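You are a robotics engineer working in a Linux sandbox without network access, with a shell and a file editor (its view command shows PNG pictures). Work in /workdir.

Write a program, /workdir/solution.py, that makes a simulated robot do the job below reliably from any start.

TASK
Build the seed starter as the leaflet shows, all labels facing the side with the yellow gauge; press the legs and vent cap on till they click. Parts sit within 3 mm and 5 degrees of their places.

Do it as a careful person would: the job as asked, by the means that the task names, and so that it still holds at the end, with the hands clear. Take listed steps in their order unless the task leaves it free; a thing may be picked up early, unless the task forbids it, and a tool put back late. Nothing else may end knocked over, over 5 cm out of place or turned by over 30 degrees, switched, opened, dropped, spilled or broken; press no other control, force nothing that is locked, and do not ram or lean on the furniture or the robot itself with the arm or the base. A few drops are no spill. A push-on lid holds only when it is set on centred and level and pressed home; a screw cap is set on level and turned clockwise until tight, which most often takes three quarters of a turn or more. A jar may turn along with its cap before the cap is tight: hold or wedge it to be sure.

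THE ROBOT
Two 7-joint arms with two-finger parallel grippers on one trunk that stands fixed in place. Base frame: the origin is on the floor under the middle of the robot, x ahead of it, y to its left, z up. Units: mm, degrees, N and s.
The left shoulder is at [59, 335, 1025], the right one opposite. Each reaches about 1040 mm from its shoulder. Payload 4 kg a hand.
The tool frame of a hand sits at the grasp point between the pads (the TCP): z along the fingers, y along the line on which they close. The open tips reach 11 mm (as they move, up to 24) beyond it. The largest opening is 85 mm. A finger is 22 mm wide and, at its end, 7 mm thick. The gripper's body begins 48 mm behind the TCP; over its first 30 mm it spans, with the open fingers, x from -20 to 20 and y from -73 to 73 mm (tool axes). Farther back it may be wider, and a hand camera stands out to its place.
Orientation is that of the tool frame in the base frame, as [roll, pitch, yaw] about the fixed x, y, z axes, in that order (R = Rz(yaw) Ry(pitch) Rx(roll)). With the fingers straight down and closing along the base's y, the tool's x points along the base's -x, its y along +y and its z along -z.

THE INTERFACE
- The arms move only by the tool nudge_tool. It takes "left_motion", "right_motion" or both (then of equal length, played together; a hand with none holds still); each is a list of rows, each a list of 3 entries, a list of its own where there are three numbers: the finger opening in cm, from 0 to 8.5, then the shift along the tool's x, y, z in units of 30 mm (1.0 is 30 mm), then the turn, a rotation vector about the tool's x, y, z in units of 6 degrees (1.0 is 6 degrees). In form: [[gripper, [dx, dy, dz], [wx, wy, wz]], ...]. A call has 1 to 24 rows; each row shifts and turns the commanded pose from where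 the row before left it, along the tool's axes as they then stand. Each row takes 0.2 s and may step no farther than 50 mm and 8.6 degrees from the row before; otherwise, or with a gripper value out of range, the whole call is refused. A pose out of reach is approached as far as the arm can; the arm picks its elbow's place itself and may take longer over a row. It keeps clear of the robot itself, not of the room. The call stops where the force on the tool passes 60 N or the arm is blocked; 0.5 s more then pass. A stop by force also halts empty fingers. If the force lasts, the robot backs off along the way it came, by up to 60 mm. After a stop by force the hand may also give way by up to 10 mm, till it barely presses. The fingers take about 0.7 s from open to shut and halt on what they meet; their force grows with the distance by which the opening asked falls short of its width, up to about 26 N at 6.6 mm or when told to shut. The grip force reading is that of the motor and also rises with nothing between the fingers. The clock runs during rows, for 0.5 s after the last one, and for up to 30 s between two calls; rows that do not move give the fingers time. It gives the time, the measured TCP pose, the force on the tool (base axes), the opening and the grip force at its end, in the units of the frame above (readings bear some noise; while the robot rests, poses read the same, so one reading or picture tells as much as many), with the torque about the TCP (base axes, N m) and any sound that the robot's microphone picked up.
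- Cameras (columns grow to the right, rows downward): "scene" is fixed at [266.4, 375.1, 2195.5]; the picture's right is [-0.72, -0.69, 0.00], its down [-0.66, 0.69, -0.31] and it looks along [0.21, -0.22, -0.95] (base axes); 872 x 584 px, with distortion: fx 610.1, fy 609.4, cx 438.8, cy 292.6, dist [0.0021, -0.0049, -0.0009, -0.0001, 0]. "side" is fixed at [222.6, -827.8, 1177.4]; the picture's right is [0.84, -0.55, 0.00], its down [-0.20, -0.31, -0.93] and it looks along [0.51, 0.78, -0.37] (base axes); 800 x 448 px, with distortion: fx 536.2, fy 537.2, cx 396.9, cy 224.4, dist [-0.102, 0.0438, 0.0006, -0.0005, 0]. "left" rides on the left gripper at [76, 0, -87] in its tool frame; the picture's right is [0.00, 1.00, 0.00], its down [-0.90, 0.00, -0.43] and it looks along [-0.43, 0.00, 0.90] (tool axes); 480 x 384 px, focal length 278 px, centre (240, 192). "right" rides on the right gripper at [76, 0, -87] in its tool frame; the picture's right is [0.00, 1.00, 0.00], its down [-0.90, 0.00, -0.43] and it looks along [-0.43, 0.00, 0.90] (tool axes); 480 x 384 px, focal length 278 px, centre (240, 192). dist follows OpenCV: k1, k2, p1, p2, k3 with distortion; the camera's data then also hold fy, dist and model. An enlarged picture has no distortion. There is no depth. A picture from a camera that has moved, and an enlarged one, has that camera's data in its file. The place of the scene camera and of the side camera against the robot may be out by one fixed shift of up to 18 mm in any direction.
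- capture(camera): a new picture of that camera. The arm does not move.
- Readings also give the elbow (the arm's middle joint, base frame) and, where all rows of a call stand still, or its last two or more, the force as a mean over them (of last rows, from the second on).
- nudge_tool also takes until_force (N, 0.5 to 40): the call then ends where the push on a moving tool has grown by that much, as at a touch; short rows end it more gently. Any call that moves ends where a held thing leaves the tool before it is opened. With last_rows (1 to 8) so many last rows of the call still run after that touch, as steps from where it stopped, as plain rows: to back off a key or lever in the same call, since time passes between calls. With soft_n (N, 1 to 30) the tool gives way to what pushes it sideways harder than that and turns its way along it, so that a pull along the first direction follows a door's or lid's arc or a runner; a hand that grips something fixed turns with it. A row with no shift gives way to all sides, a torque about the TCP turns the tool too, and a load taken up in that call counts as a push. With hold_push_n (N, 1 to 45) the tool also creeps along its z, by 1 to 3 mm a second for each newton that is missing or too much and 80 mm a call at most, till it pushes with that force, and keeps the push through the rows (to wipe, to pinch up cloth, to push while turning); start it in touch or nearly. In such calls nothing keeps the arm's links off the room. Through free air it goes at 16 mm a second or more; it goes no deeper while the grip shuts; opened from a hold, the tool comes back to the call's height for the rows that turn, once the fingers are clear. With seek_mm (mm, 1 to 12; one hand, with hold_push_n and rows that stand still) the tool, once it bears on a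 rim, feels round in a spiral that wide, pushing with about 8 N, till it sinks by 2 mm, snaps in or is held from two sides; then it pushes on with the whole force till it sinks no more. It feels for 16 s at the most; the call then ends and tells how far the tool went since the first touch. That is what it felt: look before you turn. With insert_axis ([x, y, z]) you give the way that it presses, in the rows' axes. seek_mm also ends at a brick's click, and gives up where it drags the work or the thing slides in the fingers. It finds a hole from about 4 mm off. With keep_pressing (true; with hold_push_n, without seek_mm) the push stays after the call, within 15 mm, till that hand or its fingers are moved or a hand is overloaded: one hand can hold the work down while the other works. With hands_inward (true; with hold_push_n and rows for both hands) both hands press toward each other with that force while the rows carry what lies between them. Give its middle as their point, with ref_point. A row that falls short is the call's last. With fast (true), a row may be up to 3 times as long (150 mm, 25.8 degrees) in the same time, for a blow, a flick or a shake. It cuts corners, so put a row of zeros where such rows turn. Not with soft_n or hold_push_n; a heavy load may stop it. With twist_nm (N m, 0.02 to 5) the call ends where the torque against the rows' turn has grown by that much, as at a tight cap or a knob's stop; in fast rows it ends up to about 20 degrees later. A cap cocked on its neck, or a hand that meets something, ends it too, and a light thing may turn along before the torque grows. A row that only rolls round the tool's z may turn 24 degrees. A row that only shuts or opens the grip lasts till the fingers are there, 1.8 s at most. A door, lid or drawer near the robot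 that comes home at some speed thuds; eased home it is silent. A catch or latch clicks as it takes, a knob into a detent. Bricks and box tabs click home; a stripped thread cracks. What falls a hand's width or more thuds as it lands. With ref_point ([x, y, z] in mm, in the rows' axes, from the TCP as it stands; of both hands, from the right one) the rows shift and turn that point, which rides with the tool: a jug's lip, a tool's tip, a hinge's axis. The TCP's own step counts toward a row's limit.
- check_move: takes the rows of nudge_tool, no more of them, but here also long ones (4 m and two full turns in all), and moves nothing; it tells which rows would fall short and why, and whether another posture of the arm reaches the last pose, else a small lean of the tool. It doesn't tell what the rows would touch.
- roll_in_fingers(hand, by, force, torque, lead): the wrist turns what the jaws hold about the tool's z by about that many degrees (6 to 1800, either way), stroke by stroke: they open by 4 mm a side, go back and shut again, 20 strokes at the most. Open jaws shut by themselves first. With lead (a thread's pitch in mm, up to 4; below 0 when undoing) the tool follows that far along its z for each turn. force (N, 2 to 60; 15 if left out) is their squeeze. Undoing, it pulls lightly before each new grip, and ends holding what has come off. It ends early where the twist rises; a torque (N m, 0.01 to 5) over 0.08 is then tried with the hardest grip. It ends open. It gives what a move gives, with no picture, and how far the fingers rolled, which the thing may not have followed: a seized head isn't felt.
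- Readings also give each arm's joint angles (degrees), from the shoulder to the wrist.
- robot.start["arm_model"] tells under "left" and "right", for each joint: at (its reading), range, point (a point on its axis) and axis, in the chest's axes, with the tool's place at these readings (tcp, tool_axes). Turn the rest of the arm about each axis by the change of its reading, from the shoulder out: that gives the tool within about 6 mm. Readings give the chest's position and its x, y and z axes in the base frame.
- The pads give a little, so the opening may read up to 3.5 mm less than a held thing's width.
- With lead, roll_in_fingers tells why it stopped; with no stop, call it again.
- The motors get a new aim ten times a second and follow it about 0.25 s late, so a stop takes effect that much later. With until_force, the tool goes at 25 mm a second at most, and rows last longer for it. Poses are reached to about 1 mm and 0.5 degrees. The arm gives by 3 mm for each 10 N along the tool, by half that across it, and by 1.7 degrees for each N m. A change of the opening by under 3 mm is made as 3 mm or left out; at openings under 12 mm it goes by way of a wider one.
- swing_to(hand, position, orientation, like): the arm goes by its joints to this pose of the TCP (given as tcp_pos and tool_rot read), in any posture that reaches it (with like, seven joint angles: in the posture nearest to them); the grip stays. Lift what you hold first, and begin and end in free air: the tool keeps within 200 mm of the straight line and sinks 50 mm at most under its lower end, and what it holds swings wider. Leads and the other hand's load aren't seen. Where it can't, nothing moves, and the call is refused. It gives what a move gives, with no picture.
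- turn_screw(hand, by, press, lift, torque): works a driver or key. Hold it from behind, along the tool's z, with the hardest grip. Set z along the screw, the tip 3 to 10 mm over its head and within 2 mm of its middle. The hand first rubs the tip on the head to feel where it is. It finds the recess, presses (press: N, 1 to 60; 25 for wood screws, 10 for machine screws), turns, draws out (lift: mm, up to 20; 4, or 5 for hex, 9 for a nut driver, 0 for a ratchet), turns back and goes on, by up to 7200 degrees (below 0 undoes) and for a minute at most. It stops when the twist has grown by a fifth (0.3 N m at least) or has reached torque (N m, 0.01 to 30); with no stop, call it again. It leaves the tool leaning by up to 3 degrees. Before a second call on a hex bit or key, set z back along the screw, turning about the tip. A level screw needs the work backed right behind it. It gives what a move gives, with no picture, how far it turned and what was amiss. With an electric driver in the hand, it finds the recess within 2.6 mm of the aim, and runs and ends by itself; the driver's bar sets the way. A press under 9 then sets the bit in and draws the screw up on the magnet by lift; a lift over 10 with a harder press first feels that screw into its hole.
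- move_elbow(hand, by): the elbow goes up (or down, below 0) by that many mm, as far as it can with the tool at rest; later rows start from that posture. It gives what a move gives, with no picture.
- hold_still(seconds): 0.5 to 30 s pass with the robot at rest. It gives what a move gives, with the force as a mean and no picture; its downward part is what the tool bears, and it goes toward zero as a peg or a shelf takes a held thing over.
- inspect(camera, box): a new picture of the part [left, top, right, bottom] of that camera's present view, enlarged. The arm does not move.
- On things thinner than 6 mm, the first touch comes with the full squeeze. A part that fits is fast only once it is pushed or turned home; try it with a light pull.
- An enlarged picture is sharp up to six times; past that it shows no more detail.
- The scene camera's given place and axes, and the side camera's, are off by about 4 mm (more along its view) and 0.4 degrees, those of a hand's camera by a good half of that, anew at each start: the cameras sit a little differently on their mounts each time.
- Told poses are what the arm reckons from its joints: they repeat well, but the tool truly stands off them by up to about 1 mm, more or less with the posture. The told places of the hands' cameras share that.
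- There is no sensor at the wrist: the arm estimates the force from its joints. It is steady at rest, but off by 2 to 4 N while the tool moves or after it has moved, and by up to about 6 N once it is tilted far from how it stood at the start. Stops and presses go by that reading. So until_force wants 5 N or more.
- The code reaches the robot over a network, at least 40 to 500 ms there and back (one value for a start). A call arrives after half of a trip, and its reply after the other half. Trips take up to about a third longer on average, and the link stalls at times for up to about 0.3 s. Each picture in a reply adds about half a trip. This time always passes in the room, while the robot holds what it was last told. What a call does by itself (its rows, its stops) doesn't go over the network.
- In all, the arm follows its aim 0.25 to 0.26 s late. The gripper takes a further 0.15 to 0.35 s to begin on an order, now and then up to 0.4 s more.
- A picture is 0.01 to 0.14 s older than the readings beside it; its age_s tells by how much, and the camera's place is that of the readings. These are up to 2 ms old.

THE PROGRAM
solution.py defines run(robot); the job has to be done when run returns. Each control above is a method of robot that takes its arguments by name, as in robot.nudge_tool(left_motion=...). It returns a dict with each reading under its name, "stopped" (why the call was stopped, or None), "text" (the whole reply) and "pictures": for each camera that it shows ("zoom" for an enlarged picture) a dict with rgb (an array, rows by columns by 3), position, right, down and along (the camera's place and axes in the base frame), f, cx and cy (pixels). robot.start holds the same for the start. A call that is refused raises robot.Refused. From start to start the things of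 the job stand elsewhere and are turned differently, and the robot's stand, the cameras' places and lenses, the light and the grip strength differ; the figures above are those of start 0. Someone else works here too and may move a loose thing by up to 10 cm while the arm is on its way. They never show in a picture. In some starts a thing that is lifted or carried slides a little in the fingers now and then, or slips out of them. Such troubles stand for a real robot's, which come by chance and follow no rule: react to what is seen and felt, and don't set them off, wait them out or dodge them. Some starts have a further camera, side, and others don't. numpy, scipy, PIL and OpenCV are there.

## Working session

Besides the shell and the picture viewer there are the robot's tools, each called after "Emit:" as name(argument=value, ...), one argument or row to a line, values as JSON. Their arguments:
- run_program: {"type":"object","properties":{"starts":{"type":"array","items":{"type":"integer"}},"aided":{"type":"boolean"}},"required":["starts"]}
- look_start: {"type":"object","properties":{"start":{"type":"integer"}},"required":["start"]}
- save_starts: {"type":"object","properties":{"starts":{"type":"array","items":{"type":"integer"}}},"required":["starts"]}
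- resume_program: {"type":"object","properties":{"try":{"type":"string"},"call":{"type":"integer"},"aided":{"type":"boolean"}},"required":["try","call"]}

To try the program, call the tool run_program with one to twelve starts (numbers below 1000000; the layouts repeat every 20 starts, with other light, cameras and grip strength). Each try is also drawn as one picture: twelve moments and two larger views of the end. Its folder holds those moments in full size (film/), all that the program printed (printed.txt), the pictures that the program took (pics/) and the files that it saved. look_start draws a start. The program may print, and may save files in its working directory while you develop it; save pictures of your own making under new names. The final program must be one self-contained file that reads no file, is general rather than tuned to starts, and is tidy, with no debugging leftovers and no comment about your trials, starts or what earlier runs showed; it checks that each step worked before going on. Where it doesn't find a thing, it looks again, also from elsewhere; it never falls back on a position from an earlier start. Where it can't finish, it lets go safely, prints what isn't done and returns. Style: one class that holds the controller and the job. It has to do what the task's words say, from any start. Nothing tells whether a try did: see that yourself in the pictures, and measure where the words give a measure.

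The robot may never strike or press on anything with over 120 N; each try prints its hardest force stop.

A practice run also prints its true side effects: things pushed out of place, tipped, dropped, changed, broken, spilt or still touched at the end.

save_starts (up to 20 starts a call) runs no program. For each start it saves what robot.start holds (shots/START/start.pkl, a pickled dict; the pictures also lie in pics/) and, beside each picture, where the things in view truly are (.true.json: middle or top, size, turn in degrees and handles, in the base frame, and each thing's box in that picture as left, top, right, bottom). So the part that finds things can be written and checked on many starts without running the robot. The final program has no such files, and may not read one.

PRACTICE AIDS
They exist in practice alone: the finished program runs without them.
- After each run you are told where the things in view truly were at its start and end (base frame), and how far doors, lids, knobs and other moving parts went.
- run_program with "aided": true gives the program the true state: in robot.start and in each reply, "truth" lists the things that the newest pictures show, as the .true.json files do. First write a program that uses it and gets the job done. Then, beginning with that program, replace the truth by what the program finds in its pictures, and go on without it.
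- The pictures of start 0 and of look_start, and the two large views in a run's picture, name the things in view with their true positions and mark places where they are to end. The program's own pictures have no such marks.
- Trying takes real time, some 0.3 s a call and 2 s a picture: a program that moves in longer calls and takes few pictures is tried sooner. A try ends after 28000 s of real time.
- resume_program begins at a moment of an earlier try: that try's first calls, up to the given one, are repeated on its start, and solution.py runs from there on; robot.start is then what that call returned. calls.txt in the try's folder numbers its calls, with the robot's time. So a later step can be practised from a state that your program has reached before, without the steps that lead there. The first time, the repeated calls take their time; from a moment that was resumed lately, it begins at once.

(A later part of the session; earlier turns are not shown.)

```bash
cd /workdir && cat src/45_survey.py src/47_strays.py
```

```text
    def recognise(self, pictures, kind, spot):
        """A thing of this kind at a spot of the table, with the score of its outlines."""
        x, y, yaw = spot
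        if kind == "leg":
            guesses = [lying((x, y, self.table + 8), yaw + turn, 50) for turn in (90, -90)]
        else:
            guesses = [upright((x, y, self.table + (13 if kind == "deck" else 0)), yaw)]
        pose, score = max((self.fit(pictures, kind, guess, spread_of(kind)) for guess in guesses),
                          key=lambda found: found[1])
        if kind == "pot":
            pose = self.along_slot(pictures, pose)
        return part(kind, pose, score=score)

    def along_slot(self, pictures, pose):
        """A pot's pose, turned so that its dark slot lies along its y axis."""
        line = np.c_[np.zeros(8), [-9, -8, -7, -6, 6, 7, 8, 9], np.full(8, 57.0)]

        def lightness(turned):
            points = carried(turned, line)
            return sum(np.log(self.sample(picture, self.project(picture, points)[0][None])
                              + 8).mean() for picture in pictures
                       if self.in_sight(picture, carried(pose, [(0, 0, 57)]))[0])
        return min((pose, pose @ upright((0, 0, 0), 90)), key=lightness)

    def standing(self):
        """All known things that are in no hand."""
        held = [load.thing for load in self.load.values() if load]
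        return [thing for thing in self.things if not any(thing is each for each in held)]

    def screens(self, thing):
        """What may hide a thing from a camera; of the dome only the chimney does."""
        return [(other.pose, SHAPES[other.kind].boxes[-1 if other.kind == "dome" else 0:])
                for other in self.things
                if other is not thing and np.linalg.norm(other.pose - thing.pose) < 300]

    def views(self, hands, point, distance):
        """Hands with poses and their strain, clear of all things, that look at a point."""
        tools = np.array([tool_pose(point, heading, lean) @ pose_at(
            -carried(CAMERA_MOUNT, (0, -0.15 * distance, distance)))
            for heading in range(-180, 180, 15) for lean in (0, 12, 25, 38, 50)])
        return [(hand, tool, cost) for hand in hands
                for cost, tool in zip(self.strain(hand, tools), tools)
                if cost < 6 and self.aloft(hand, tool)[2, 3] < tool[2, 3] + 5]

    def look_from(self, hand, tool, points):
        """Takes an empty hand to a pose and gives its picture of some points."""
        self.give_way(hand)
        self.grip[hand] = 85.0
        self.travel(hand, tool)
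        return self.close_up(hand, points, 0)

    def sight_tray(self, hand):
        """Pictures of the tray from several sides, each with the pegs and their pixels."""
        arm = azimuth(self.tray.pose[:3, 3] - self.shoulder[hand])
        pegs = np.array([(x, y, 13.6) for x, y in PEG_PLACES])
        sightings = []
        for turn, lean in ((0, 25), (-55, 25), (-100, 0), (55, 25), (100, 0)):
            guess = self.tray.pose
            options = self.views([hand], guess[:3, 3], 285)
            self.require(options, "reaching over the tray")
            _, tool, _ = min(options, key=lambda option: option[2] + (
                (self.heading(hand, option[1]) - arm - turn) / 15) ** 2
                + ((180 - tilt_of(option[1]) - lean) / 20) ** 2)
            picture = self.look_from(hand, tool, carried(guess, ring(250, 0)))
            spots = self.spot([picture], np.tile(guess[:2, 3], 2) + (-200, -240, 200, 240),
                              ["tray"])["tray"]
            if not spots:
                continue
            pose = self.recognise([picture], "tray", spots[0]).pose
            pose, score = self.fit([picture], "tray", pose, (2, 2, 5, 0.4, 0.4, 1))
            if pose[:3, 0] @ guess[:3, 0] < 0:
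                pose = pose @ upright((0, 0, 0), 180)
            if score > 0.6:
                self.tray.pose = upright(pose[:3, 3], turn_of(pose)[2])
                seen = pegs[self.in_sight(picture, carried(pose, pegs))]
                sightings.append((picture, seen, self.project(picture, carried(pose, seen))[0]))
        self.require(len(sightings) > 2, "finding the tray")
        self.note_white([each[0] for each in sightings])
        return sightings

    def sight_pads(self, pictures):
        """A hand camera's view of its own pads, with points on them and their pixels."""
        views = [Record(**{**vars(picture), "pose": CAMERA_MOUNT, "told": CAMERA_MOUNT,
                           "screens": [(np.eye(4), SHAPES["pads"].boxes)]}) for picture in pictures]
        pose, score = self.fit(views, "pads", np.eye(4), (2.5, 2.5, 2.5, 0.2, 0.2, 0.4), np.eye(4))
        self.require(score > 0.4, "seeing the fingers")
        points = np.array(list(product((-10, 10), (-43, 43), [7])))
        return views[0], points, self.project(views[0], carried(pose, points))[0]

    def calibrate(self):
        """Finds the tray's pose, the table's height and how each hand's camera sits."""
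        trays = {hand: self.sight_tray(hand) for hand in HANDS}
        pads = [self.sight_pads([each[0] for each in trays[hand]]) for hand in HANDS]

        def miss(picture, points, pixels):
            picture.pose = picture.told @ self.camera_error[picture.camera]
            return self.project(picture, points)[0] - pixels

        def misses(values):
            self.table = values[2]
            self.tray.pose = upright(values[:3], values[3])
            errors = values[4:].reshape(2, 2, 3)
            self.camera_error.update(zip(HANDS, (pose_at(*error) for error in errors)))
            found = [errors / [[2.3], [0.25]]] + [miss(*each) / 0.4 for each in pads]
            for picture, pegs, pixels in trays["left"] + trays["right"]:
                # The arm's own error shifts a whole picture, which tells less than its shape.
                off = miss(picture, carried(self.tray.pose, pegs), pixels)
                found.append((off - 0.7 * off.mean(0)) / 0.5)
            return np.concatenate([each.ravel() for each in found])
        first = np.r_[self.tray.pose[:3, 3], turn_of(self.tray.pose)[2], np.zeros(12)]
        misses(least_squares(misses, first, loss="soft_l1").x)

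    def gauge_side(self, pictures, tray):
        """The tray's pose, turned so that the yellow gauge lies towards its -x."""
        def yellowness(pose):
            middle = carried(pose, (-100, 0, 0))
            view = self.top_view(pictures, np.tile(middle[:2], 2) + (-25, -25, 25, 25),
                                 self.table + 25)
            return np.nansum(np.maximum(view[..., 1] - view[..., 2] - 0.6, 0))
        return max((tray, tray @ upright((0, 0, 0), 180)), key=yellowness)

    def bench(self):
        """The part of the table that the job takes up."""
        return np.tile(self.tray.pose[:2, 3], 2) + (-260, -660, 400, 660)

    def scene_pictures(self):
        """The scene camera's view of the bench in enlarged pieces."""
        for hand in HANDS:
            self.park(hand)
        whole = self.capture("scene")
        area = self.bench()
        grid = np.array([(x, y, self.table) for x in np.linspace(*area[::2], 12)
                         for y in np.linspace(*area[1::2], 24)])
        pixels, depth = self.project(whole, grid[self.in_sight(whole, grid)])
        size = np.array(whole.rgb.shape[1::-1])
        tile = size * min(whole.focal[0] / np.median(depth), 1.0)
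        low, high = np.maximum(pixels.min(0) - 8, 0), np.minimum(pixels.max(0) + 8, size)
        counts = np.maximum(np.ceil((high - low - tile) / (0.92 * tile)), 0).astype(int) + 1
        corners = [np.minimum(corner, size - tile)
                   for corner in product(*map(np.linspace, low, high - tile, counts))]
        return [self.enlarge("scene", corner, corner + tile) for corner in corners
                if ((pixels > corner) & (pixels < corner + tile)).all(1).sum() > 2]

    def find_tray(self):
        """Locates the tray and makes all three cameras agree about it."""
        for hand in HANDS:
            self.park(hand)
        whole = self.capture("scene")
        area = (250, -500, 1050, 500)
        spots = self.spot([whole], area, ["tray"])["tray"]
        for point in product((550, 750), (-150, 150), [self.table]):
            spots = spots or self.spot(self.look_round(point, 300, 1), area, ["tray"])["tray"]
        self.require(spots, "finding the tray")
        seen = upright((*spots[0][:2], self.table), wrapped(2 * spots[0][2]) / 2)
        self.tray = part("tray", seen, loose=False)
        self.things = [self.tray]
        self.calibrate()
        for hand in HANDS:
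            self.park(hand)
        pixels, _ = self.project(whole, carried(seen, oblong(140, 180, 0)))
        close = [self.enlarge("scene", np.maximum(pixels.min(0), 0), pixels.max(0))]
        for spread in ((7, 7, 12, 0.3, 0.3, 3), (1, 1, 8, 0.2, 0.2, 0.5)):
            seen, _ = self.fit(close, "tray", seen, spread)
        self.camera_error["scene"] = self.tray.pose @ inverse(seen)
        close[0].pose = self.camera_error["scene"] @ close[0].told
        self.tray.pose = self.gauge_side(close, self.tray.pose)
        self.note_white(close)

    def note_white(self, pictures):
        """Notes how the table round the tray shows in a camera, as a standard for colours."""
        area = np.tile(self.tray.pose[:2, 3], 2) + (-190, -280, 150, 280)
        self.white[pictures[0].camera] = self.table_colour(
            self.top_view(pictures, area, self.table))

    def has_room(self, thing):
        """Whether a thing's core is clear of all other known things."""
        corners = SHAPES[thing.kind].corners.reshape(-1, 3)
        core = 0.5 * (corners + corners.mean(0))
        return self.gap(carried(thing.pose, [*core, core.mean(0)]), self.standing()).min() > 0

    def take_stock(self, pictures, area, kinds):
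        """Adds the loose things that the pictures show and that are not known yet."""
        for kind, spots in self.spot(pictures, area, kinds).items():
            missing = self.missing(kind)
            found = [self.recognise(pictures, kind, spot) for spot in spots if missing]
            for thing in sorted(found, key=lambda thing: -thing.score):
                if missing and thing.score > SIGHTS[kind].sure and self.has_room(thing):
                    self.things.append(thing)
                    missing -= 1

    def missing(self, kind):
        return COUNTS[kind] - sum(thing.kind == kind for thing in self.things)

    def forget(self, thing):
        """Takes a thing off the list, and with the rack the labels in it."""
        self.things = [other for other in self.things
                       if other is not thing and not (thing.kind == "rack" and other.slot)]
        self.trail[thing.kind] = thing

    def survey(self):
        """Finds the loose things with the scene camera and forgets those that are gone."""
        pictures = self.scene_pictures()
        for thing in self.standing():
            if thing.loose and thing.kind in SIGHTS and not thing.stray:
                pose, score = self.fit(pictures, thing.kind, thing.pose, spread_of(thing.kind),
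                                       screens=self.screens(thing))
                if score < SIGHTS[thing.kind].sure:
                    self.forget(thing)
                elif np.linalg.norm(pose - thing.pose) > 2.2 * spread_of(thing.kind)[0]:
                    thing.pose, thing.exact = pose, False
        self.take_stock(pictures, self.bench(), [kind for kind in SIGHTS if kind != "tray"])
        return pictures

    def read_rack(self):
        """Looks at the rack and notes which label stands in which of its slots."""
        if self.missing("rack"):
            return
        rack = self.loose("rack")[0]

        def awkwardness(hand, tool, cost):
            slant = np.degrees(np.arcsin((tool @ CAMERA_MOUNT)[:3, 2] @ rack.pose[:3, 0]))
            return cost + ((abs(slant) - 30) / 8) ** 2 + 4 * (tool[:3, 1] @ rack.pose[:3, 0]) ** 2
        options = self.views(HANDS, carried(rack.pose, (0, 0, 50)), 270)
        if not options:
            return
        hand, tool, _ = min(options, key=lambda option: awkwardness(*option))
        picture = self.look_from(hand, tool, carried(rack.pose, skin([box(33, 126, 0, 95)], 500)))
        if not self.refit(picture, rack, (5, 7, 0.5, 0.2, 0.2, 2)):
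            self.forget(rack)
            return
        self.things = [thing for thing in self.things if not thing.slot]
        self.fill_rack(rack)
        for place in RACK_PLACES:
            foot = rack.pose @ pose_at((0, place, RACK_FLOOR))
            face = carried(foot, list(product([0], (-7, -6, 6, 7), (50, 60, 70))))
            red, green, blue = np.median(np.log(self.sample(
                picture, self.project(picture, face)[0][None]) + 8)[0], axis=0)
            tints = red - green - 0.5, green - blue - 0.55, blue - red - 0.2
            kind = LABEL_ORDER[np.argmax(tints)]
            _, score = self.fit([picture], kind, foot, (1.5, 2, 0.5, 1, 2, 2),
                                screens=[(rack.pose, SHAPES["rack"].boxes)])
            if score > 0.5 and self.missing(kind) and self.gap(
                    carried(foot, [(0, 0, 60)]), self.standing())[0] > 8:
                self.things.append(part(kind, foot, exact=True, slot=place))

    def fill_rack(self, rack):
        """Labels in the rack go by their slots, since they lean till they are gripped."""
        rack.pose = upright((*middle_of(rack)[:2], self.table),
                            wrapped(2 * azimuth(rack.pose[:3, 0])) / 2)
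        for label in self.things:
            if label.slot:
                label.pose = rack.pose @ pose_at((0, label.slot, RACK_FLOOR))


    # ---------------------------------------------------------- finding parts in any position

    def expected(self, picture):
        """For each pixel, the depth and the material of what is known to be there."""
        height, width = picture.rgb.shape[:2]
        pixels = np.stack(np.meshgrid(np.arange(0.5, width, 2), np.arange(0.5, height, 2)), -1)
        rays = np.dstack([(pixels - picture.centre) / picture.focal,
                          np.ones(pixels.shape[:2])]) @ picture.pose[:3, :3].T
        eye = picture.pose[:3, 3]
        depth = (self.table - eye[2]) / np.minimum(rays[..., 2], -0.01)
        material = np.zeros(depth.shape, int)
        names = list(MATERIALS)
        solids = [(pose, boxes + np.repeat((-2, 2), 3), "slate") for pose, boxes in picture.screens]
        for thing in self.standing():
            solids.append((thing.pose, SHAPES[thing.kind].boxes, MADE_OF[thing.kind]))
            if thing.kind == "pot":
                solids.append((thing.pose, np.array([box(25, 25, 60, 61.2)]), "soil"))
        solids.append((self.tray.pose, np.array([box(5, 24, 0, 31, (-101, 0))]), "yellow"))
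        for pose, boxes, name in solids:
            corners = self.project(picture, carried(pose, skin(boxes, 500)))[0] / 2
            (left, top), (right, bottom) = np.clip([corners.min(0), corners.max(0) + 2], 0,
                                                   width).astype(int)
            window = np.s_[top:bottom, left:right]
            hit = crossing(boxes, carried(inverse(pose), eye), rays[window] @ pose[:3, :3])
            material[window][hit < depth[window]] = names.index(name)
            depth[window] = np.minimum(depth[window], hit)
        return (each.repeat(2, 0).repeat(2, 1)[:height, :width] for each in (depth, material))

    def evidence(self, picture, kind):
        """Maps that are 1 where a part's colours show unexplained and -1 where they don't show."""
        red, green, blue = np.moveaxis(np.log(picture.rgb + 8) - self.white[picture.camera], -1, 0)
        tints = np.dstack([red - green, blue - (red + green) / 2, (red + green + blue) / 3])
        shown = np.argmin([(((tints - mean) / spread) ** 2).sum(-1)
                           for mean, spread in MATERIALS.values()], 0)
        depth, known = self.expected(picture)
        scale = picture.focal[0] / np.median(depth)
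        disc = cv2.getStructuringElement(cv2.MORPH_ELLIPSE, (2 * int(2.5 * scale) + 1,) * 2)
        maps = []
        for name in (MADE_OF[kind], "soil")[:1 + (kind == "pot")]:
            number = list(MATERIALS).index(name)
            mask = cv2.morphologyEx((shown == number).astype(np.uint8), cv2.MORPH_CLOSE, disc)
            explained = cv2.dilate((known == number).astype(np.uint8), disc)
            maps.append(np.where(mask, 1.0 - explained, -1.0).astype(np.float32))
        return Record(picture=picture, maps=np.array(maps), depth=depth, scale=scale)

    def clues(self, pictures, kind):
        """Places on the bench where a part's colour shows unexplained, likeliest first."""
        found, area = [], self.bench() + (60, 0, -150, 0)
        last = self.trail.get(kind, self.tray)
        size = np.sort(np.ptp(SHAPES[kind].points, axis=0))[1] / 3
        for picture in pictures:
            view = self.evidence(picture, kind)
            mask = np.maximum(view.maps, 0).max(0)
            peaks = (cv2.GaussianBlur(mask, (0, 0), size * view.scale)
                     - cv2.blur(mask, (int(14 * size * view.scale),) * 2))
            for _ in range(12):
                row, column = np.unravel_index(peaks.argmax(), peaks.shape)
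                point = carried(picture.pose, view.depth[row, column] * np.r_[
                    ((column, row) - picture.centre) / picture.focal, 1])
                away = np.hypot(*(point - last.pose[:3, 3])[:2])
                if (peaks[row, column] > 0.12 and point[2] < self.table + 170
                        and (point[:2] > area[:2]).all() and (point[:2] < area[2:]).all()):
                    found.append((away / 400 - peaks[row, column], len(found), point))
                cv2.circle(peaks, (int(column), int(row)), int(5 * size * view.scale), 0, -1)
        return [point for _, _, point in sorted(found)]

    def backing(self, view, maps, points, layers=0):
        """The evidence at points; none where something known hides them."""
        pixels, depth = self.project(view.picture, points)
        size = np.array(view.depth.shape[::-1])
        column, row = np.moveaxis(np.clip(pixels + 0.5, 0, size - 1).astype(int), -1, 0)
        seen = ((pixels > 0) & (pixels < size - 1)).all(-1) & (depth < view.depth[row, column] + 9)
        return maps[layers, row, column] * seen

    def cover(self, views, blurred, kind, middles, turns):
        """For each trial pose, how much of the part's area lies on its colours."""
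        hull = patches(kind)
        across = turns.as_matrix().transpose(0, 2, 1).astype(np.float32)
        points, normals = hull.points @ across + middles[:, None], hull.normals @ across
        total = -np.maximum(self.table - 2 - points[..., 2].min(1), 0) / 40
        for view, maps in zip(views, blurred):
            facing = normals @ unit(view.picture.pose[:3, 3] - middles)[..., None]
            total = total + 4 / len(views) * np.mean(
                np.maximum(facing[..., 0], 0) * self.backing(view, maps, points, hull.soil), 1)
        return total

    def match_colours(self, pictures, kind, point):
        """Poses near a point at which a part covers its colours in all pictures, best first."""
        views = [self.evidence(picture, kind) for picture in pictures]
        chance = self.chance
        size = np.linalg.norm(patches(kind).points, axis=1).max()

        def blurred(width):
            return [np.array([cv2.GaussianBlur(each, (0, 0), width * view.scale)
                              for each in view.maps]) for view in views]
        middles = (chance.uniform((-1, -1, 0), (1, 1, 1), (40000, 3)) * (30 + size, 30 + size, 130)
                   + (*point[:2], self.table))
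        rough = blurred(size / 8)
        merit = sum(self.backing(view, maps.max(0)[None] + 0.5, middles)
                    for view, maps in zip(views, rough))
        middles = middles[np.argsort(-merit)[:500]].repeat(6, 0)
        turns = Rotation.random(len(middles), random_state=chance)
        best = np.argsort(-self.cover(views, rough, kind, middles, turns))[:48]
        middles, turns = middles[best], turns[best]
        for share in np.repeat((1, 0.6, 0.35, 0.2, 0.1, 0.05), 3):
            steps = chance.normal(size=(len(middles), 24, 6)) * share
            steps[:, 0] = 0
            steps = steps.reshape(-1, 6)
            index = np.arange(len(middles)).repeat(24)
            middles = middles[index] + steps[:, :3] * size / 6
            turns = Rotation.from_rotvec(steps[:, 3:] * 0.35) * turns[index]
            merit = self.cover(views, blurred(size * share / 12), kind, middles, turns)
            best = merit.reshape(-1, 24).argmax(1) + np.arange(0, len(merit), 24)
            best = best[np.argsort(-merit[best])[:max(len(best) - 2, 1)]]
            middles, turns = middles[best], turns[best]
        return merit[best[0]], [
            pose_at(middle, turn) @ pose_at((0, 0, -SHAPES[kind].height / 2))
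            for middle, turn in zip(middles, turns.as_rotvec(degrees=True))]

    def identify(self, pictures, kind, point):
        """The part that the pictures show near a point, however it lies, or None."""
        merit, poses = self.match_colours(pictures, kind, point)
        if merit < 0.2:
            return None
        middle = pose_at(UP * SHAPES[kind].height / 2)
        flip = middle @ pose_at(turn=(180, 0, 0)) @ inverse(middle)
        guesses = []
        for pose in poses:
            if len(guesses) < 6 and all(pose[:3, 2] @ other[:3, 2] < 0.98 for other in guesses):
                guesses += [pose, pose @ flip]
        screens = self.screens(part(kind, poses[0]))
        pose, score = max((self.fit(pictures, kind, guess, (1.5, 1.5, 1.5, 3, 3, 3), None, screens)
                           for guess in guesses), key=lambda found: found[1])
        if kind == "pot":
            pose = self.along_slot(pictures, pose)
        return part(kind, pose, exact=True, stray=True, score=score) if score > 0.5 else None

    def look_round(self, point, radius, count):
        """Hand pictures of a place, each from a side that differs from those before."""
        around = ring(radius, 0) + point
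        screens = self.screens(part(None, upright(point)))
        options = []
        for hand, tool, cost in self.views(HANDS, point, 230 + 0.6 * radius):
            view = self.view_from(hand, tool, 85)
            seen = self.in_sight(view, ring(20, 10)[::4] + point, screens).mean()
            options.append(Record(hand=hand, tool=tool, side=unit(view.pose[:3, 3] - point),
                                  cost=cost + 5 * (1 - seen)))
        pictures, sides = [], []

        def demerit(option):
            apart = np.degrees(np.arccos(min(max(np.dot(sides or [UP], option.side)), 1)))
            return (option.cost + 2 * self.parked[option.hand]
                    + (max(40 - apart, 0) / 4 if sides else apart / 8))
        while options and len(pictures) < count:
            best = min(options, key=demerit)
            options = [option for option in options if option.side @ best.side < 0.99]
            sides.append(best.side)
            pictures.append(self.look_from(best.hand, best.tool, np.r_[around, around + 40 * UP]))
        return pictures

    def examine(self, kind, point):
        """Looks at a place from three sides and adds the part that shows there, if any."""
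        size = np.linalg.norm(patches(kind).points, axis=1).max()
        pictures = self.look_round(point, 40 + size, 3)
        thing = len(pictures) > 1 and self.identify(pictures, kind, point)
        if thing and self.has_room(thing):
            self.things.append(thing)

    def glances(self, kind):
        """Pictures in which a missing part may show: of its last place, then of the whole bench."""
        last = self.trail.get(kind)
        if last and not last.stray:
            yield self.look_round(np.r_[middle_of(last)[:2], self.table + 20], 200, 1)
        pictures = self.survey()
        if kind in LABEL_ORDER:
            self.read_rack()
        yield pictures
        for y, x in product((-440, -220, 0, 220, 440), (-90, 90)):
            point = self.tray.pose[:3, 3] + (x, y, 0)
            pictures = self.look_round(point, 200, 1)
            if pictures and kind in SIGHTS:
                self.take_stock(pictures, np.tile(point[:2], 2) + (-250, -250, 250, 250), [kind])
            yield pictures

    def search(self, kind):
        """Looks for the missing parts of a kind till all are known or no place is left."""
        if kind in LABEL_ORDER and self.missing("rack"):
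            self.survey()
            self.read_rack()
        visited = []
        for pictures in self.glances(kind) if self.missing(kind) else ():
            for point in self.clues(pictures, kind)[:4] if self.missing(kind) else ():
                if self.missing(kind) and all(np.linalg.norm(point - other) > 40
                                              for other in visited):
                    visited.append(point)
                    self.examine(kind, point)
            if not self.missing(kind):
                return
```

```bash
cd /workdir && cat src/50_plan.py
```

```text
    # ------------------------------------------------------------------------ choosing grasps

    def strain(self, hand, tools):
        """How hard poses are for an arm with its elbow up; infinite where it cannot."""
        wrist = self.wrist(hand, tools)
        span = np.linalg.norm(wrist, axis=-1)
        droop = np.arccos(np.clip((span ** 2 + FOREARM ** 2 - UPPER_ARM ** 2)
                                  / (2 * span * FOREARM), -1, 1))
        pitch, turn = np.arcsin(wrist[..., 2] / span) - droop, np.radians(azimuth(wrist))
        forearm = np.stack([np.cos(pitch) * np.cos(turn), np.cos(pitch) * np.sin(turn),
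                            np.sin(pitch)], -1)
        bend = np.degrees(np.arccos(np.clip((forearm * tools[..., :3, 2]).sum(-1), -1, 1)))
        twist = abs(self.heading(hand, tools) - np.degrees(turn))
        excess = [(span - 680) / 30, (380 - span) / 50, (bend - 95) / 10, (28 - bend) / 12,
                  (twist - 90) / 40]
        able = (span < LONGEST_SPAN - 2) & (span > 290) & (bend < 112) & (twist < 155)
        return np.where(able, (np.maximum(excess, 0) ** 2).sum(0), np.inf)

    def effort(self, hand, tools, lift):
        """The strain of poses together with that of the way straight up from them."""
        above = tools.copy()
        above[..., 2, 3] += lift
        strain = np.maximum(self.strain(hand, tools), self.strain(hand, above))
        _, slant, rise = np.moveaxis(tools[..., 2, :3], -1, 0)
        return np.where((rise < -0.5) & (abs(slant) < 0.72), strain + (slant / 0.3) ** 2, np.inf)

    @staticmethod
    def gap(points, things):
        """The distance of each point from the nearest of the things."""
        points = np.asarray(points, float)
        nearest = np.full(len(points), np.inf)
        for thing in things:
            local = carried(inverse(thing.pose), points)[:, None]
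            boxes = SHAPES[thing.kind].boxes
            outside = np.maximum(np.maximum(boxes[:, :3] - local, local - boxes[:, 3:]), 0)
            nearest = np.minimum(nearest, np.sqrt((outside ** 2).sum(-1).min(-1)))
        return nearest

    def crowding(self, tool, opening, thing):
        """How close the hand comes to all else but a thing; infinite where it would touch."""
        fingers, body = (carried(tool, points) for points in hand_points(round(opening)))
        near = [other for other in self.standing()
                if other is not getattr(thing, "original", thing)
                and np.linalg.norm(other.pose[:2, 3] - tool[:2, 3]) < 330]
        top = max(carried(other.pose, SHAPES[other.kind].points)[:, 2].max()
                  for other in near + [self.tray]) + 25
        finger_gap = self.gap(fingers[fingers[:, 2] < top], near).min(initial=np.inf)
        body_gap = min(self.gap(body[body[:, 2] < top], near).min(initial=np.inf),
                       body[:, 2].min() - self.table, self.leaflet_gap(tool, body))
        if finger_gap < 0.8 or body_gap < 6 or fingers[:, 2].min() < self.table - 1.5:
            return np.inf
        return (max(5 - finger_gap, 0) / 2) ** 2 + (max(20 - body_gap, 0) / 8) ** 2

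    def leaflet_gap(self, tool, points):
        """The leaflet leans back from behind the tray and from behind all that lies there."""
        tray = self.tray.pose[:3, 3]
        foot = max(tray[0] + 135, tool[0, 3] + 45)
        points = points[abs(points[:, 1] - tray[1]) < 260]
        return (0.77 * (foot - points[:, 0]) + 0.64 * (points[:, 2] - self.table)).min(
            initial=np.inf)

    def grasps(self, thing):
        """Ways to hold a thing as it stands now, as tool poses in its own frame."""
        around = range(0, 360, 15)
        if thing.kind == "leg":
            return [grasp((0, 0, LEG_HOLD), heading, lean, 16) for lean in LEANS
                    for heading in around]
        if thing.kind == "deck":
            depth = np.clip(self.table + 2.5 - thing.pose[2, 3], -7, 0)
            return [grasp((x, 0, depth), heading, lean, width, cost) for lean in LEANS
                    for x, width, cost, headings in ((0, 24, 0, (90, 270)), (29, 72, 1, (0, 180)),
                                                     (-29, 72, 1, (0, 180)))
                    for heading in headings]
        if thing.kind == "pot":
            return [grasp((0, 0, 48), heading, lean, 50) for lean in LEANS
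                    for heading in (0, 90, 180, 270)]
        if thing.kind == "dome":
            return [grasp((0, 0, 88), heading, lean, 30) for lean in LEANS for heading in around]
        if thing.kind == "cap":
            return [grasp((0, 0, 2), heading, lean, 38) for lean in LEANS for heading in around]
        return [grasp((0, 0, LABEL_HOLD), heading, lean, width, cost) for lean in LEANS
                for width, cost, headings in ((2.2, 0, (90, 270)), (18, 1.5, (0, 180)))
                for heading in headings]

    @staticmethod
    def sides(thing):
        """The sides of a thing from which it can be pinched and on which it can lie."""
        top = azimuth(thing.pose[2, :3])
        return {"leg": [top], "cap": top + np.arange(0, 360, 30), "deck": [], "dome": []}.get(
            thing.kind, range(0, 360, 90))

    def pinches(self, thing):
        """Ways to hold a thing that has toppled, as tool poses in its own frame."""
        found = []
        for side in self.sides(thing):
            # Where on the axis, how far past it the tips reach, the width and the cost.
            if thing.kind == "leg":
                holds = [(z, 7, 16, abs(z - 12) / 15) for z in (-2, 3, 7, 20, 33, 42)]
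                holds += [(53, 7, 8, 3)]
                found += [grasp((0, y, -7), heading + skew, lean, 50,
                                1 + abs(y) / 6 + abs(skew) / 4, side_frame(25, side))
                          for y, skew in product((-6, 0, 6), (-22, -11, 0, 11, 22))
                          if abs(y * skew) < 100 for heading in (90, 270) for lean in LEANS]
            elif thing.kind == "cap":
                holds = [(8, 6, 38, 0), (-2, 14, 38, 0), (18, 14, 38, 0)]
            elif thing.kind == "pot":
                holds = [(38, 14, 48, 0), (44, 0, 48, 1)]
            elif side % 180:
                holds = [(z, 4, 2.2, 1) for z in (15, 40, 65)]
            else:
                holds = [(z, -1.1, 18, abs(z - 30) / 40) for z in (18, 30, 43, 56, 68)]
            found += [grasp((0, 0, -depth), heading, lean, width,
                            cost + (depth < 0) * abs(lean) / 12, side_frame(z, side), depth < 0)
                      for z, depth, width, cost in holds
                      for heading in (0, 180) for lean in (*LEANS, 55)]
        return found

    def giving_grasps(self, thing):
        """Pinches near the foot of a slender thing, which leave its top to the other hand."""
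        found = []
        for each in self.pinches(thing):
            (camera, _, ahead), height = each.tool[2, :3], each.pivot[2, 3]
            if (0 < height < (10 if thing.kind == "leg" else 35) and 15 < each.width < 20
                    and (-0.05 if camera > 0 else -0.27) < ahead < 0.52):
                each.cost += camera > 0
                found.append(each)
        return found

    def plan(self, thing, grasps, seats, hands=HANDS, fetch=True, dues=0.0):
        """The easiest clear way to take a thing and to set it on one of the seats, or None.

        `dues` are what it will cost to go on from each of the seats.
        """
        options = []
        tools = np.reshape([each.tool for each in grasps], (-1, 4, 4))
        for hand in hands:
            costs = np.array([each.cost for each in grasps])[:, None] + dues
            if fetch:
                costs = costs + self.effort(hand, thing.pose @ tools, 60)[:, None]
            if seats:
                costs = costs + self.effort(hand, np.array(seats)[None] @ tools[:, None],
                                            ENTRY[thing.kind] + 15)
            options += [(costs[index], hand, *index) for index in zip(*np.where(costs < 30))]
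        best, least, plays, patience = None, np.inf, {}, 800
        for cost, hand, number, place in sorted(options):
            if cost >= least or not patience:
                break
            hold = grasps[number]
            if fetch and number not in plays:
                plays[number] = self.best_play(thing, hold)
            crowd, play = plays.get(number, (0, 16))
            cost, drop = cost + crowd, 0.0
            if seats and cost < least:
                crowd, drop = min(
                    (self.crowding(raised(seats[place] @ hold.tool, drop), hold.width + 5, thing)
                     + drop / 5, drop) for drop in ((0, 10) if thing.kind == "pot" else (0,)))
                cost, patience = cost + crowd, patience - 1
            if cost < least:
                least = cost
                best = Record(cost=cost, hand=hand, grasp=hold, play=play, drop=drop,
                              seat=seats[place] if seats else None, taker=None, aside=False)
        return best

    def best_play(self, thing, hold):
        """The crowding of a grasp with the widest opening that suits the place."""
        tool = thing.pose @ hold.tool
        if any(np.linalg.norm(tool[:3, 3] - bar[:3, 3]) < 15 and abs(tool[:3, 1] @ bar[:3, 1]) > 0.9
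               for bar in self.barred):
            return np.inf, 0
        best = (np.inf, 0)
        for play in (16, 10, 5):
            opening = np.clip(hold.width + play, 12, 85)
            best = min(best, (self.crowding(tool, opening, thing) + (16 - play) / 8, play))
            if best[0] < 0.7:
                break
        return best

    @staticmethod
    def like_seats(thing, seat):
        """All poses that are as good as a seat; a label from the rack keeps its front."""
        count = 1 if thing.slot else SHAPES[thing.kind].turns or 24
        return [seat @ upright((0, 0, 0), 360 * k / count) for k in range(count)]


    def plan_hand_over(self, thing, seats):
        """One hand lifts a lying thing, the other takes it over upright and seats it."""
        height, width = (LEG_HOLD, 16) if thing.kind == "leg" else (LABEL_HOLD, 18)
        taking = [grasp((0, 0, height), 0, lean, width) for lean in (0, 10, 20, 30, 38)]
        giving, plans = self.giving_grasps(thing), []
        for giver in HANDS:
            plan = self.plan(thing, giving, None, [giver])
            taker = plan and self.plan(thing, taking, seats, [other_hand(giver)], fetch=False)
            if taker:
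                plan.taker, plan.cost = taker, plan.cost + 2 * taker.cost
                plans.append(plan)
        return min(plans, key=lambda plan: plan.cost, default=None)

    def rests(self, thing):
        """Poses in which a thing can be left where there is room; legs stay inside the tray."""
        model = SHAPES[thing.kind]
        others = [other for other in self.standing() if other is not thing] + self.shunned
        spots = [carried(self.tray.pose, (-15, y, TRAY_FLOOR)) for y in (0, -50, 50)]
        if thing.kind != "leg":
            spots = []
            for side in (-1, 1):
                grid = carried(self.tray.pose, [(x, side * y, 0) for x in range(-120, 90, 20)
                                                for y in range(200, 410, 20)])
                room = np.minimum(self.gap(grid + 8 * UP, others), np.ptp(model.points) / 2 + 70)
                spots.append(grid[np.argmax(room - abs(grid[:, 0] - 540) / 8 - np.linalg.norm(
                    grid - thing.pose[:3, 3], axis=1) / 25)])
        attitudes = [] if thing.kind in LABEL_ORDER else [np.eye(4)]
        if thing.kind in SLENDER or tilt_of(thing.pose) > 45:
            attitudes += [lying((0, 0, 0), 0, model.height, side) for side in self.sides(thing)]
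        places = []
        for spot, attitude, yaw in product(spots, attitudes, range(0, 360, 30)):
            place = upright(spot - UP * carried(attitude, model.points)[:, 2].min(), yaw) @ attitude
            outline = carried(place, model.skin)
            if self.gap(outline[outline[:, 2] > spot[2] + 12 * (thing.kind == "leg") - 1],
                        others).min() > 10:
                places.append(place)
        return places

    def plan_aside(self, thing, seats):
        """A way to move a thing to a clear place from where it can be taken better."""
        places, dues = self.rests(thing), []
        for place in places:
            ghost = Record(kind=thing.kind, pose=place, original=thing)
            on_edge = thing.kind in LABEL_ORDER and abs(place[2, 1]) > 0.5
            if on_edge or (tilt_of(place) > 45 and thing.kind not in SLENDER):
                # It is still to be raised or to fall flat, best with its top towards the robot.
                dues.append(12 + 2 * place[0, 2])
            else:
                onward = self.plan_direct(ghost, seats)
                dues.append(2 + onward.cost if onward else np.inf)
        grasps = self.pinches(thing) if tilt_of(thing.pose) > 35 else []
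        grasps += self.grasps(thing) if tilt_of(thing.pose) < 55 else []
        plan = self.plan(thing, grasps, places, dues=np.array(dues)) if places else None
        if plan:
            plan.aside = True
        return plan

    def plan_direct(self, thing, seats):
        if tilt_of(thing.pose) < 45:
            return self.plan(thing, self.grasps(thing), seats)
        return self.plan_hand_over(thing, seats) if thing.kind in SLENDER else None

    def route(self, things, seat):
        """The best first move to bring one of the things to a seat, with that thing."""
        plans = []
        for planner in (self.plan_direct, self.plan_aside):
            plans += [(plan, thing) for thing in things
                      for plan in [planner(thing, self.like_seats(thing, seat))] if plan]
            if any(plan.cost < 6 for plan, _ in plans):
                break
        return min(plans, default=(None, None), key=lambda each: each[0].cost
                   + np.linalg.norm((each[1].pose - seat)[:2, 3]) / 60)
```

```bash
cd /workdir && cat src/60_skills.py
```

```text
    # ------------------------------------------------------------------------- looking closely

    def viewpoint(self, hand, tool, thing):
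        """A clear pose over a tool pose from which the hand's camera sees most of a thing."""
        load = self.load[hand]
        options = []
        for rise, ahead, aside in product((0, 30, 60), (0, -35, 35, -70), (0, -35, 35)):
            shift = carried(upright((0, 0, 0), self.heading(hand, tool)), (ahead, aside, 0))
            pose = self.within_reach(hand, raised(self.aloft(hand, shifted(tool, shift)), rise))
            if load:
                load.thing.pose = pose @ load.hold
            view = self.view_from(hand, pose, load.width if load else 85)
            points = carried(thing.pose, SHAPES[thing.kind].points)
            seen = self.in_sight(view, points[::2], self.screens(thing)).mean()
            options.append((np.hypot(ahead, aside) / 600 + pose[2, 3] / (300 if load else 1000)
                            - seen + min(self.strain(hand, pose), 20) / 40, len(options), pose))
        return min(options)[2]

    def refit(self, picture, thing, *spreads, pivot=None):
        """Corrects a thing's pose by a picture, by a wider spread only if that fits far better."""
        best = CONVINCING.get(thing.kind, 0.55)
        guess, found = thing.pose, False
        for spread in spreads:
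            pose, score = self.fit([picture], thing.kind, guess, spread, pivot,
                                   self.screens(thing))
            if score > best:
                thing.pose, best, found = pose, score + 0.08, True
            if best > 0.95:
                break
        return found

    def look_at(self, hand, thing, *spreads, pivot=None):
        points = carried(thing.pose, SHAPES[thing.kind].points)
        return self.refit(self.close_up(hand, points, 12), thing, *spreads, pivot=pivot)

    def confirm(self, hand, thing):
        """Makes sure of a loose thing's place and of its neighbours' before the hand goes down."""
        picture = self.close_up(hand, carried(thing.pose, SHAPES[thing.kind].points), 55)
        if thing.slot:
            rack = self.loose("rack")[0]
            if not self.refit(picture, rack, (2, 3, 0.5, 0.4, 0.2, 1)):
                self.forget(rack)
                return False
            self.fill_rack(rack)
            return self.fit([picture], thing.kind, thing.pose, spread_of(thing.kind),
                            screens=self.screens(thing))[1] > 0.4
        for other in self.standing():
            if other.loose and other is not thing and not other.exact and self.gap(
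                    carried(thing.pose, SHAPES[thing.kind].points), [other]).min() < 60:
                other.exact = self.refit(picture, other, spread_of(other.kind))
        thing.exact = self.refit(picture, thing, spread_of(thing.kind))
        if thing.exact and thing.kind == "pot":
            thing.pose = self.along_slot([picture], thing.pose)
        return thing.exact

    def check_load(self, hand):
        """Measures how the load really sits in the fingers, unless they hide it."""
        load, tool = self.load[hand], self.tool(hand)
        self.require(self.holds(hand), f"keeping hold of the {load.thing.kind}")
        load.thing.pose = tool @ load.hold
        self.look_at(hand, load.thing, (1, 0.3, 1, 0.5, 1.2, 0.7), (2, 0.3, 2, 0.5, 4, 1),
                     (6, 0.3, 6, 0.5, 12, 2), pivot=tool @ load.pivot)
        load.hold = inverse(tool) @ load.thing.pose

    # ------------------------------------------------------------------------- handling things

    def holds(self, hand):
        load = self.load[hand]
        return bool(load) and max(load.width - 5, 1) < self.opening(hand) < load.width + 4

    def take_hold(self, hand, thing, hold):
        """Shuts the fingers on a thing; they centre it between them."""
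        before = self.grip[hand]
        self.set_grip(hand, 0)
        slip = (inverse(self.tool(hand)) @ thing.pose @ hold.tool)[:3, 3] * (1, 0, 1)
        place = pose_at(slip) @ inverse(hold.tool)
        self.load[hand] = Record(thing=thing, hold=place, pivot=place @ hold.pivot,
                                 width=hold.width, origin=thing.pose, slot=thing.slot)
        if not self.holds(hand):
            self.load[hand] = None
            self.set_grip(hand, before)
        self.require(self.load[hand], f"gripping the {thing.kind}")
        thing.slot, thing.stray, self.barred = None, False, []

    def let_go(self, hand, play=6):
        load = self.load[hand]
        self.set_grip(hand, max(load.width + play, 12))
        load.thing.pose = self.tool(hand) @ load.hold
        self.load[hand] = None

    def rise(self, hand):
        self.aim[hand] = self.tool(hand)
        return self.glide(hand, self.aloft(hand, self.aim[hand]), pace=30)

    def pick(self, thing, plan, seat):
        """Lifts a thing after a close look at it; returns the plan as that look leaves it."""
        if not thing.stray:
            self.give_way(plan.hand)
            self.open_wide(plan.hand)
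            self.travel(plan.hand, self.viewpoint(plan.hand, thing.pose @ plan.grasp.tool, thing))
            self.require(self.confirm(plan.hand, thing), f"finding the {thing.kind} at its place")
            plan, _ = self.route([thing], seat)
            self.require(plan, f"finding a grasp on the {thing.kind}")
        hand, tool = plan.hand, thing.pose @ plan.grasp.tool
        up = unit(UP - tool[2, 1] * tool[:3, 1])
        top = carried(thing.pose, SHAPES[thing.kind].points)[:, 2].max()
        tips = carried(tool, hand_points(round(plan.grasp.width))[0])[:, 2].min()
        above = shifted(tool, up * (max(top - tips, 0) + 12) / up[2])
        self.give_way(hand)
        self.require(self.travel(hand, self.aloft(hand, above)), f"reaching the {thing.kind}")
        self.set_grip(hand, max(plan.grasp.width + plan.play, 12))
        clear = self.glide(hand, above, pace=30) and self.feel_down(
            hand, shifted(tool, up * 2 * plan.grasp.flat), 2 if plan.grasp.flat else 4, up) < 3
        if not clear:
            self.barred.append(tool)
        self.require(clear, f"getting the fingers round the {thing.kind}")
        if plan.grasp.flat:
            self.feel_down(hand, shifted(tool, -7 * up), 0.6, up)
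        self.take_hold(hand, thing, plan.grasp)
        self.require(self.rise(hand) and self.holds(hand), f"lifting the {thing.kind}")
        return plan

    def hand_over(self, giver, plan):
        """Holds a slender thing out over the tray, top up, for the other hand to take."""
        taker, load = plan.hand, self.load[giver]
        thing = load.thing
        point = np.minimum(self.tray.pose[:3, 3], (640, np.inf, np.inf))
        lean = np.sign(load.hold[0, 2]) * (45 + plan.grasp.lean / 2)
        tool = self.above_all(giver, tool_pose(point, -90 * HANDS[giver] * np.sign(lean), lean))
        self.require(self.carry(giver, tool), f"carrying the {thing.kind}")
        self.check_load(giver)
        towards = azimuth(-load.hold[2, :3])
        spin = towards if thing.kind == "leg" else 180 * round(towards / 180)
        load.hold = load.hold @ upright((0, 0, 0), spin)
        thing.pose = self.tool(giver) @ load.hold
        goal = thing.pose @ plan.grasp.tool
        self.grip[taker] = 40.0
        self.require(self.travel(taker, goal @ pose_at((0, 0, -60))) and self.glide(
            taker, goal, pace=12) and self.holds(giver), f"reaching for the {thing.kind}")
        self.take_hold(taker, thing, plan.grasp)
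        self.let_go(giver, 16)
        self.glide(giver, tool @ pose_at((0, 0, -80)), pace=25)
        self.park(giver)

    @staticmethod
    def settle(thing, step):
        """Notes a seated thing's place and turn as seen, but upright and at its seat's height."""
        top = carried(thing.pose, (0, 0, SHAPES[thing.kind].height))
        turn = turn_of(inverse(step.seat) @ thing.pose)[2] if SHAPES[thing.kind].turns else 0
        thing.pose = upright((*top[:2], step.seat[2, 3]),
                             azimuth(step.seat[:3, 0]) + wrapped(2 * turn) / 2)

    @staticmethod
    def seat_of(step):
        """Where a step's part belongs, given where the parts under it were last seen."""
        moves = [base.thing.pose @ inverse(base.seat) for base in step.bases]
        return np.mean(moves, 0) @ step.seat if moves else step.seat

    def sight_bases(self, hand, step):
        """Looks at what a part is to stand on, with the hand that is to set it there."""
        points = np.vstack([carried(base.thing.pose, SHAPES[base.kind].points)
                            for base in step.bases])
        picture = self.close_up(hand, points, 7)
        moves, unseen = [], []
        for base in step.bases:
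            before = base.thing.pose
            if step.kind == "dome":
                # Through the dome the deck is best told by the white pins of its legs.
                pose, score = self.fit([picture], "pins", before, (2, 2, 0.3, 0.2, 0.2, 0.7))
                base.thing.pose = pose if score > 0.55 else before
            else:
                self.refit(picture, base.thing, (1.5, 1.5, 0.3, 0.2, 0.2, 0.5))
            if base.thing.pose is before:
                unseen.append(base.thing)
            else:
                self.settle(base.thing, base)
                moves.append((base.thing.pose - before)[:3, 3])
        for thing in unseen if moves else ():
            thing.pose = shifted(thing.pose, np.mean(moves, 0))

    def lower_load(self, hand, step, spin, drop=0.0):
        """Brings the load down on a seat, aiming anew each time that it catches on something."""
        load, kind = self.load[hand], step.kind
        entry = ENTRY[kind] - drop if step.bases or load.slot else 5
        wide = 4 if kind in LABEL_ORDER else 1.5
        for nudge in ((0, 0), (0, 0), (0, wide), (0, -wide), (1.5, 0), (-1.5, 0)):
            goal = self.seat_of(step) @ spin @ inverse(load.hold)
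            view = (self.viewpoint(hand, goal, step.bases[0].thing) if len(step.bases) == 1
                    else self.aloft(hand, goal))
            self.require(self.carry(hand, view), f"carrying the {kind}")
            self.check_load(hand)
            if step.bases:
                self.sight_bases(hand, step)
            goal = shifted(self.seat_of(step), (*nudge, drop)) @ spin @ inverse(load.hold)
            over = self.aloft(hand, goal)
            lead = self.way(hand, self.aim[hand], raised(over, max(
                self.aim[hand][2, 3] - over[2, 3], 0)), 30)
            self.require(self.glide(hand, raised(goal, entry + 7), lead=lead, pace=30),
                         f"bringing the {kind} down")
            beyond = 0 if drop else 5
            short = self.feel_down(hand, raised(goal, -beyond), 2.5 if entry > 20 else 1.2) - beyond
            self.require(self.holds(hand), f"keeping hold of the {kind}")
            if short < SLACK[kind]:
                return
            self.rise(hand)
        raise RuntimeError(f"fitting the {kind} in")

    def set_down(self, hand, place):
        """Puts the load down in a clear place."""
        thing = self.load[hand].thing
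        self.lower_load(hand, Record(kind=thing.kind, seat=place, bases=[]), np.eye(4))
        self.let_go(hand)
        thing.pose = place
        self.rise(hand)

    def press(self, hand):
        """Pushes straight down in stages till there is a click, then eases off."""
        start = self.aim[hand] = self.tool(hand)
        self.sounds = ""
        for _ in range(9):
            stage = (start - self.tool(hand))[:3, 3] * (1, 1, 0) - 3 * UP
            self.follow(hand, [shifted(self.aim[hand], stage * share) for share in (0.5, 1)])
            if self.sounds or self.force(hand)[2] > 33:
                break
        self.follow(hand, [raised(self.tool(hand), -1)])
        return bool(self.sounds)

    def tap(self, thing):
        """Presses home with the finger tips a part that stands on its seat without a click."""
        height, opening = CLICKING[thing.kind]
        plan = self.plan(thing, [grasp((0, 0, height), heading, lean, opening) for lean in LEANS
                                 for heading in range(0, 360, 15)], None)
        self.require(plan, f"reaching the {thing.kind} to press it")
        hand, tool = plan.hand, thing.pose @ plan.grasp.tool
        self.give_way(hand)
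        self.set_grip(hand, opening)
        self.require(self.travel(hand, raised(tool, 22)), f"reaching the {thing.kind} to press it")
        self.feel_down(hand, raised(tool, -6))
        self.press(hand)
        self.rise(hand)
        return hand

    def nearest_seat(self, thing, step):
        return min(self.like_seats(thing, self.seat_of(step)),
                   key=lambda seat: np.linalg.norm(seat - thing.pose))

    def sits(self, thing, step):
        """Whether a thing stands on a step's seat."""
        model, miss = SHAPES[thing.kind], inverse(self.nearest_seat(thing, step)) @ thing.pose
        middle = UP * model.height / 2
        return (np.linalg.norm((carried(miss, middle) - middle)[:2]) < 3.5
                and (carried(miss, model.points) - model.points)[:, 2].max() < 4.2
                and np.linalg.norm(turn_of(miss)[:2 + bool(model.turns)]) < 4.5)

    def check_seat(self, hand, thing, step):
        """Looks at a thing that was let go, and ticks its step off if it stands on its seat."""
        thing.pose = self.nearest_seat(thing, step)
        self.open_wide(hand)
        self.travel(hand, self.viewpoint(hand, self.aim[hand], thing))
        self.require(self.look_at(hand, thing, (1.5, 1.5, 2, 1.5, 1.5, 1.5), (4, 4, 5, 4, 4, 4)),
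                     f"seeing the {thing.kind} on its seat")
        if self.sits(thing, step):
            self.tick_off(thing, step)

    def tick_off(self, thing, step):
        self.settle(thing, step)
        thing.loose, step.thing = False, thing

    # --------------------------------------------------------------------------------- the job

    def loose(self, kind):
        return [thing for thing in self.things if thing.kind == kind and thing.loose]

    def unload(self, hand):
        """Sets down what is in a hand: back in the rack, or else where there is room."""
        load = self.load[hand]
        self.rise(hand)
        places = [load.origin] if load.slot else self.rests(load.thing)
        hold = Record(tool=inverse(load.hold), width=load.width, cost=0)
        plan = places and self.plan(load.thing, [hold], places, [hand], fetch=False)
        try:
            self.require(plan, "finding room")
            self.set_down(hand, plan.seat)
        except RuntimeError:
            if self.opening(hand) > 1:
                tool = self.tool(hand)
                self.feel_down(hand, raised(tool, self.table - self.lowest(hand, tool)), 3)

    def recover(self):
        """Gets both hands empty and clear; what they held is looked for anew."""
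        for hand in sorted(HANDS, key=lambda hand: bool(self.load[hand])):
            load = self.load[hand]
            if load and self.opening(hand) > 1:
                self.give_way(hand)
                self.unload(hand)
            if self.load[hand]:
                self.let_go(hand)
            self.rise(hand)

    def bring(self, thing, plan, step):
        """Fetches a part and seats it, or sets it where it can be taken better."""
        seat = self.seat_of(step)
        plan = self.pick(thing, plan, seat)
        if plan.aside:
            self.set_down(plan.hand, plan.seat)
            return
        if plan.taker:
            self.hand_over(plan.hand, plan.taker)
            plan = plan.taker
        hand = plan.hand
        self.lower_load(hand, step, inverse(seat) @ plan.seat, plan.drop)
        clicked = step.kind not in CLICKING or self.press(hand)
        self.let_go(hand)
        self.rise(hand)
        if not clicked:
            thing.pose = self.nearest_seat(thing, step)
            hand = self.tap(thing)
        self.check_seat(hand, thing, step)

    def try_step(self, step):
        """Makes one move towards a step; parts that have strayed go first."""
        self.search(step.kind)
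        parts = self.loose(step.kind)
        suspects = parts
        try:
            for thing in parts:
                if thing.stray and self.sits(thing, step):
                    if step.kind in CLICKING:
                        self.check_seat(self.tap(thing), thing, step)
                    else:
                        self.tick_off(thing, step)
                    return
            plan, thing = self.route([each for each in parts if each.stray], self.seat_of(step))
            if not plan:
                plan, thing = self.route(parts, self.seat_of(step))
            self.require(plan, f"finding a {step.kind} that can be taken")
            suspects = [thing]
            self.bring(thing, plan, step)
        except (RuntimeError, self.robot.Refused):
            self.recover()
            for thing in suspects:
                self.forget(thing)
            raise

    def persist(self, action, done, tries, trouble):
        """Repeats an action till its end is reached, and raises the last trouble if it is not."""
        for _ in range(tries):
            try:
                action()
            except (RuntimeError, self.robot.Refused) as error:
                trouble = error
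            if done():
                return
        raise RuntimeError(trouble)

    def install(self, step):
        self.persist(lambda: self.try_step(step), lambda: step.thing, 12,
                     f"seating the {step.kind}")

    def leaflet(self):
        """The steps in their order, each with its part, its seat and the steps under it."""
        def step(kind, place, level, bases=()):
            return Record(kind=kind, seat=self.tray.pose @ pose_at((*place, level)), bases=bases,
                          thing=None)
        pegs = [step("peg", place, 0) for place in PEG_PLACES]
        for peg in pegs:
            peg.thing = part("peg", peg.seat, loose=False)
            self.things.append(peg.thing)
        legs = [step("leg", place, TRAY_FLOOR, [peg]) for place, peg in zip(PEG_PLACES, pegs)]
        deck = step("deck", (0, 0), DECK_LEVEL, legs)
        pots = [step("pot", place, TRAY_FLOOR, [deck]) for place in POT_PLACES]
        labels = [step(kind, place, TRAY_FLOOR + SLOT_FLOOR, [pot])
                  for kind, place, pot in zip(2 * LABEL_ORDER, POT_PLACES, pots)]
        dome = step("dome", (0, 0), DECK_LEVEL + DECK_PLATE, [deck])
        cap = step("cap", (0, 0), DECK_LEVEL + DECK_PLATE + CAP_LEVEL, [dome])
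        return [*legs, deck, *pots, *labels, dome, cap]

    def prepare(self):
        """Finds the tray and all that lies about it."""
        self.find_tray()
        self.steps = self.leaflet()
        self.survey()
        self.read_rack()
        for kind in dict.fromkeys(step.kind for step in self.steps):
            self.search(kind)
        # The frame of slats that the deck lies on stays behind and takes up as much room as a tray.
        self.shunned = [part("tray", raised(deck.pose, -13)) for deck in self.loose("deck")]

    def build(self):
        """Does the job, or else stops with empty hands and tells what is left."""
        try:
            self.persist(self.prepare, lambda: self.steps, 3, "finding the tray")
            for step in self.steps:
                if not step.thing:
                    self.install(step)
        except RuntimeError as trouble:
            left = ", ".join(step.kind for step in self.steps if not step.thing) or "any part"
            print(f"Failed in {trouble}. Not in place: {left}.")
        for hand in HANDS:
            self.park(hand)


def run(robot):
    SeedStarterBuilder(robot).build()
```

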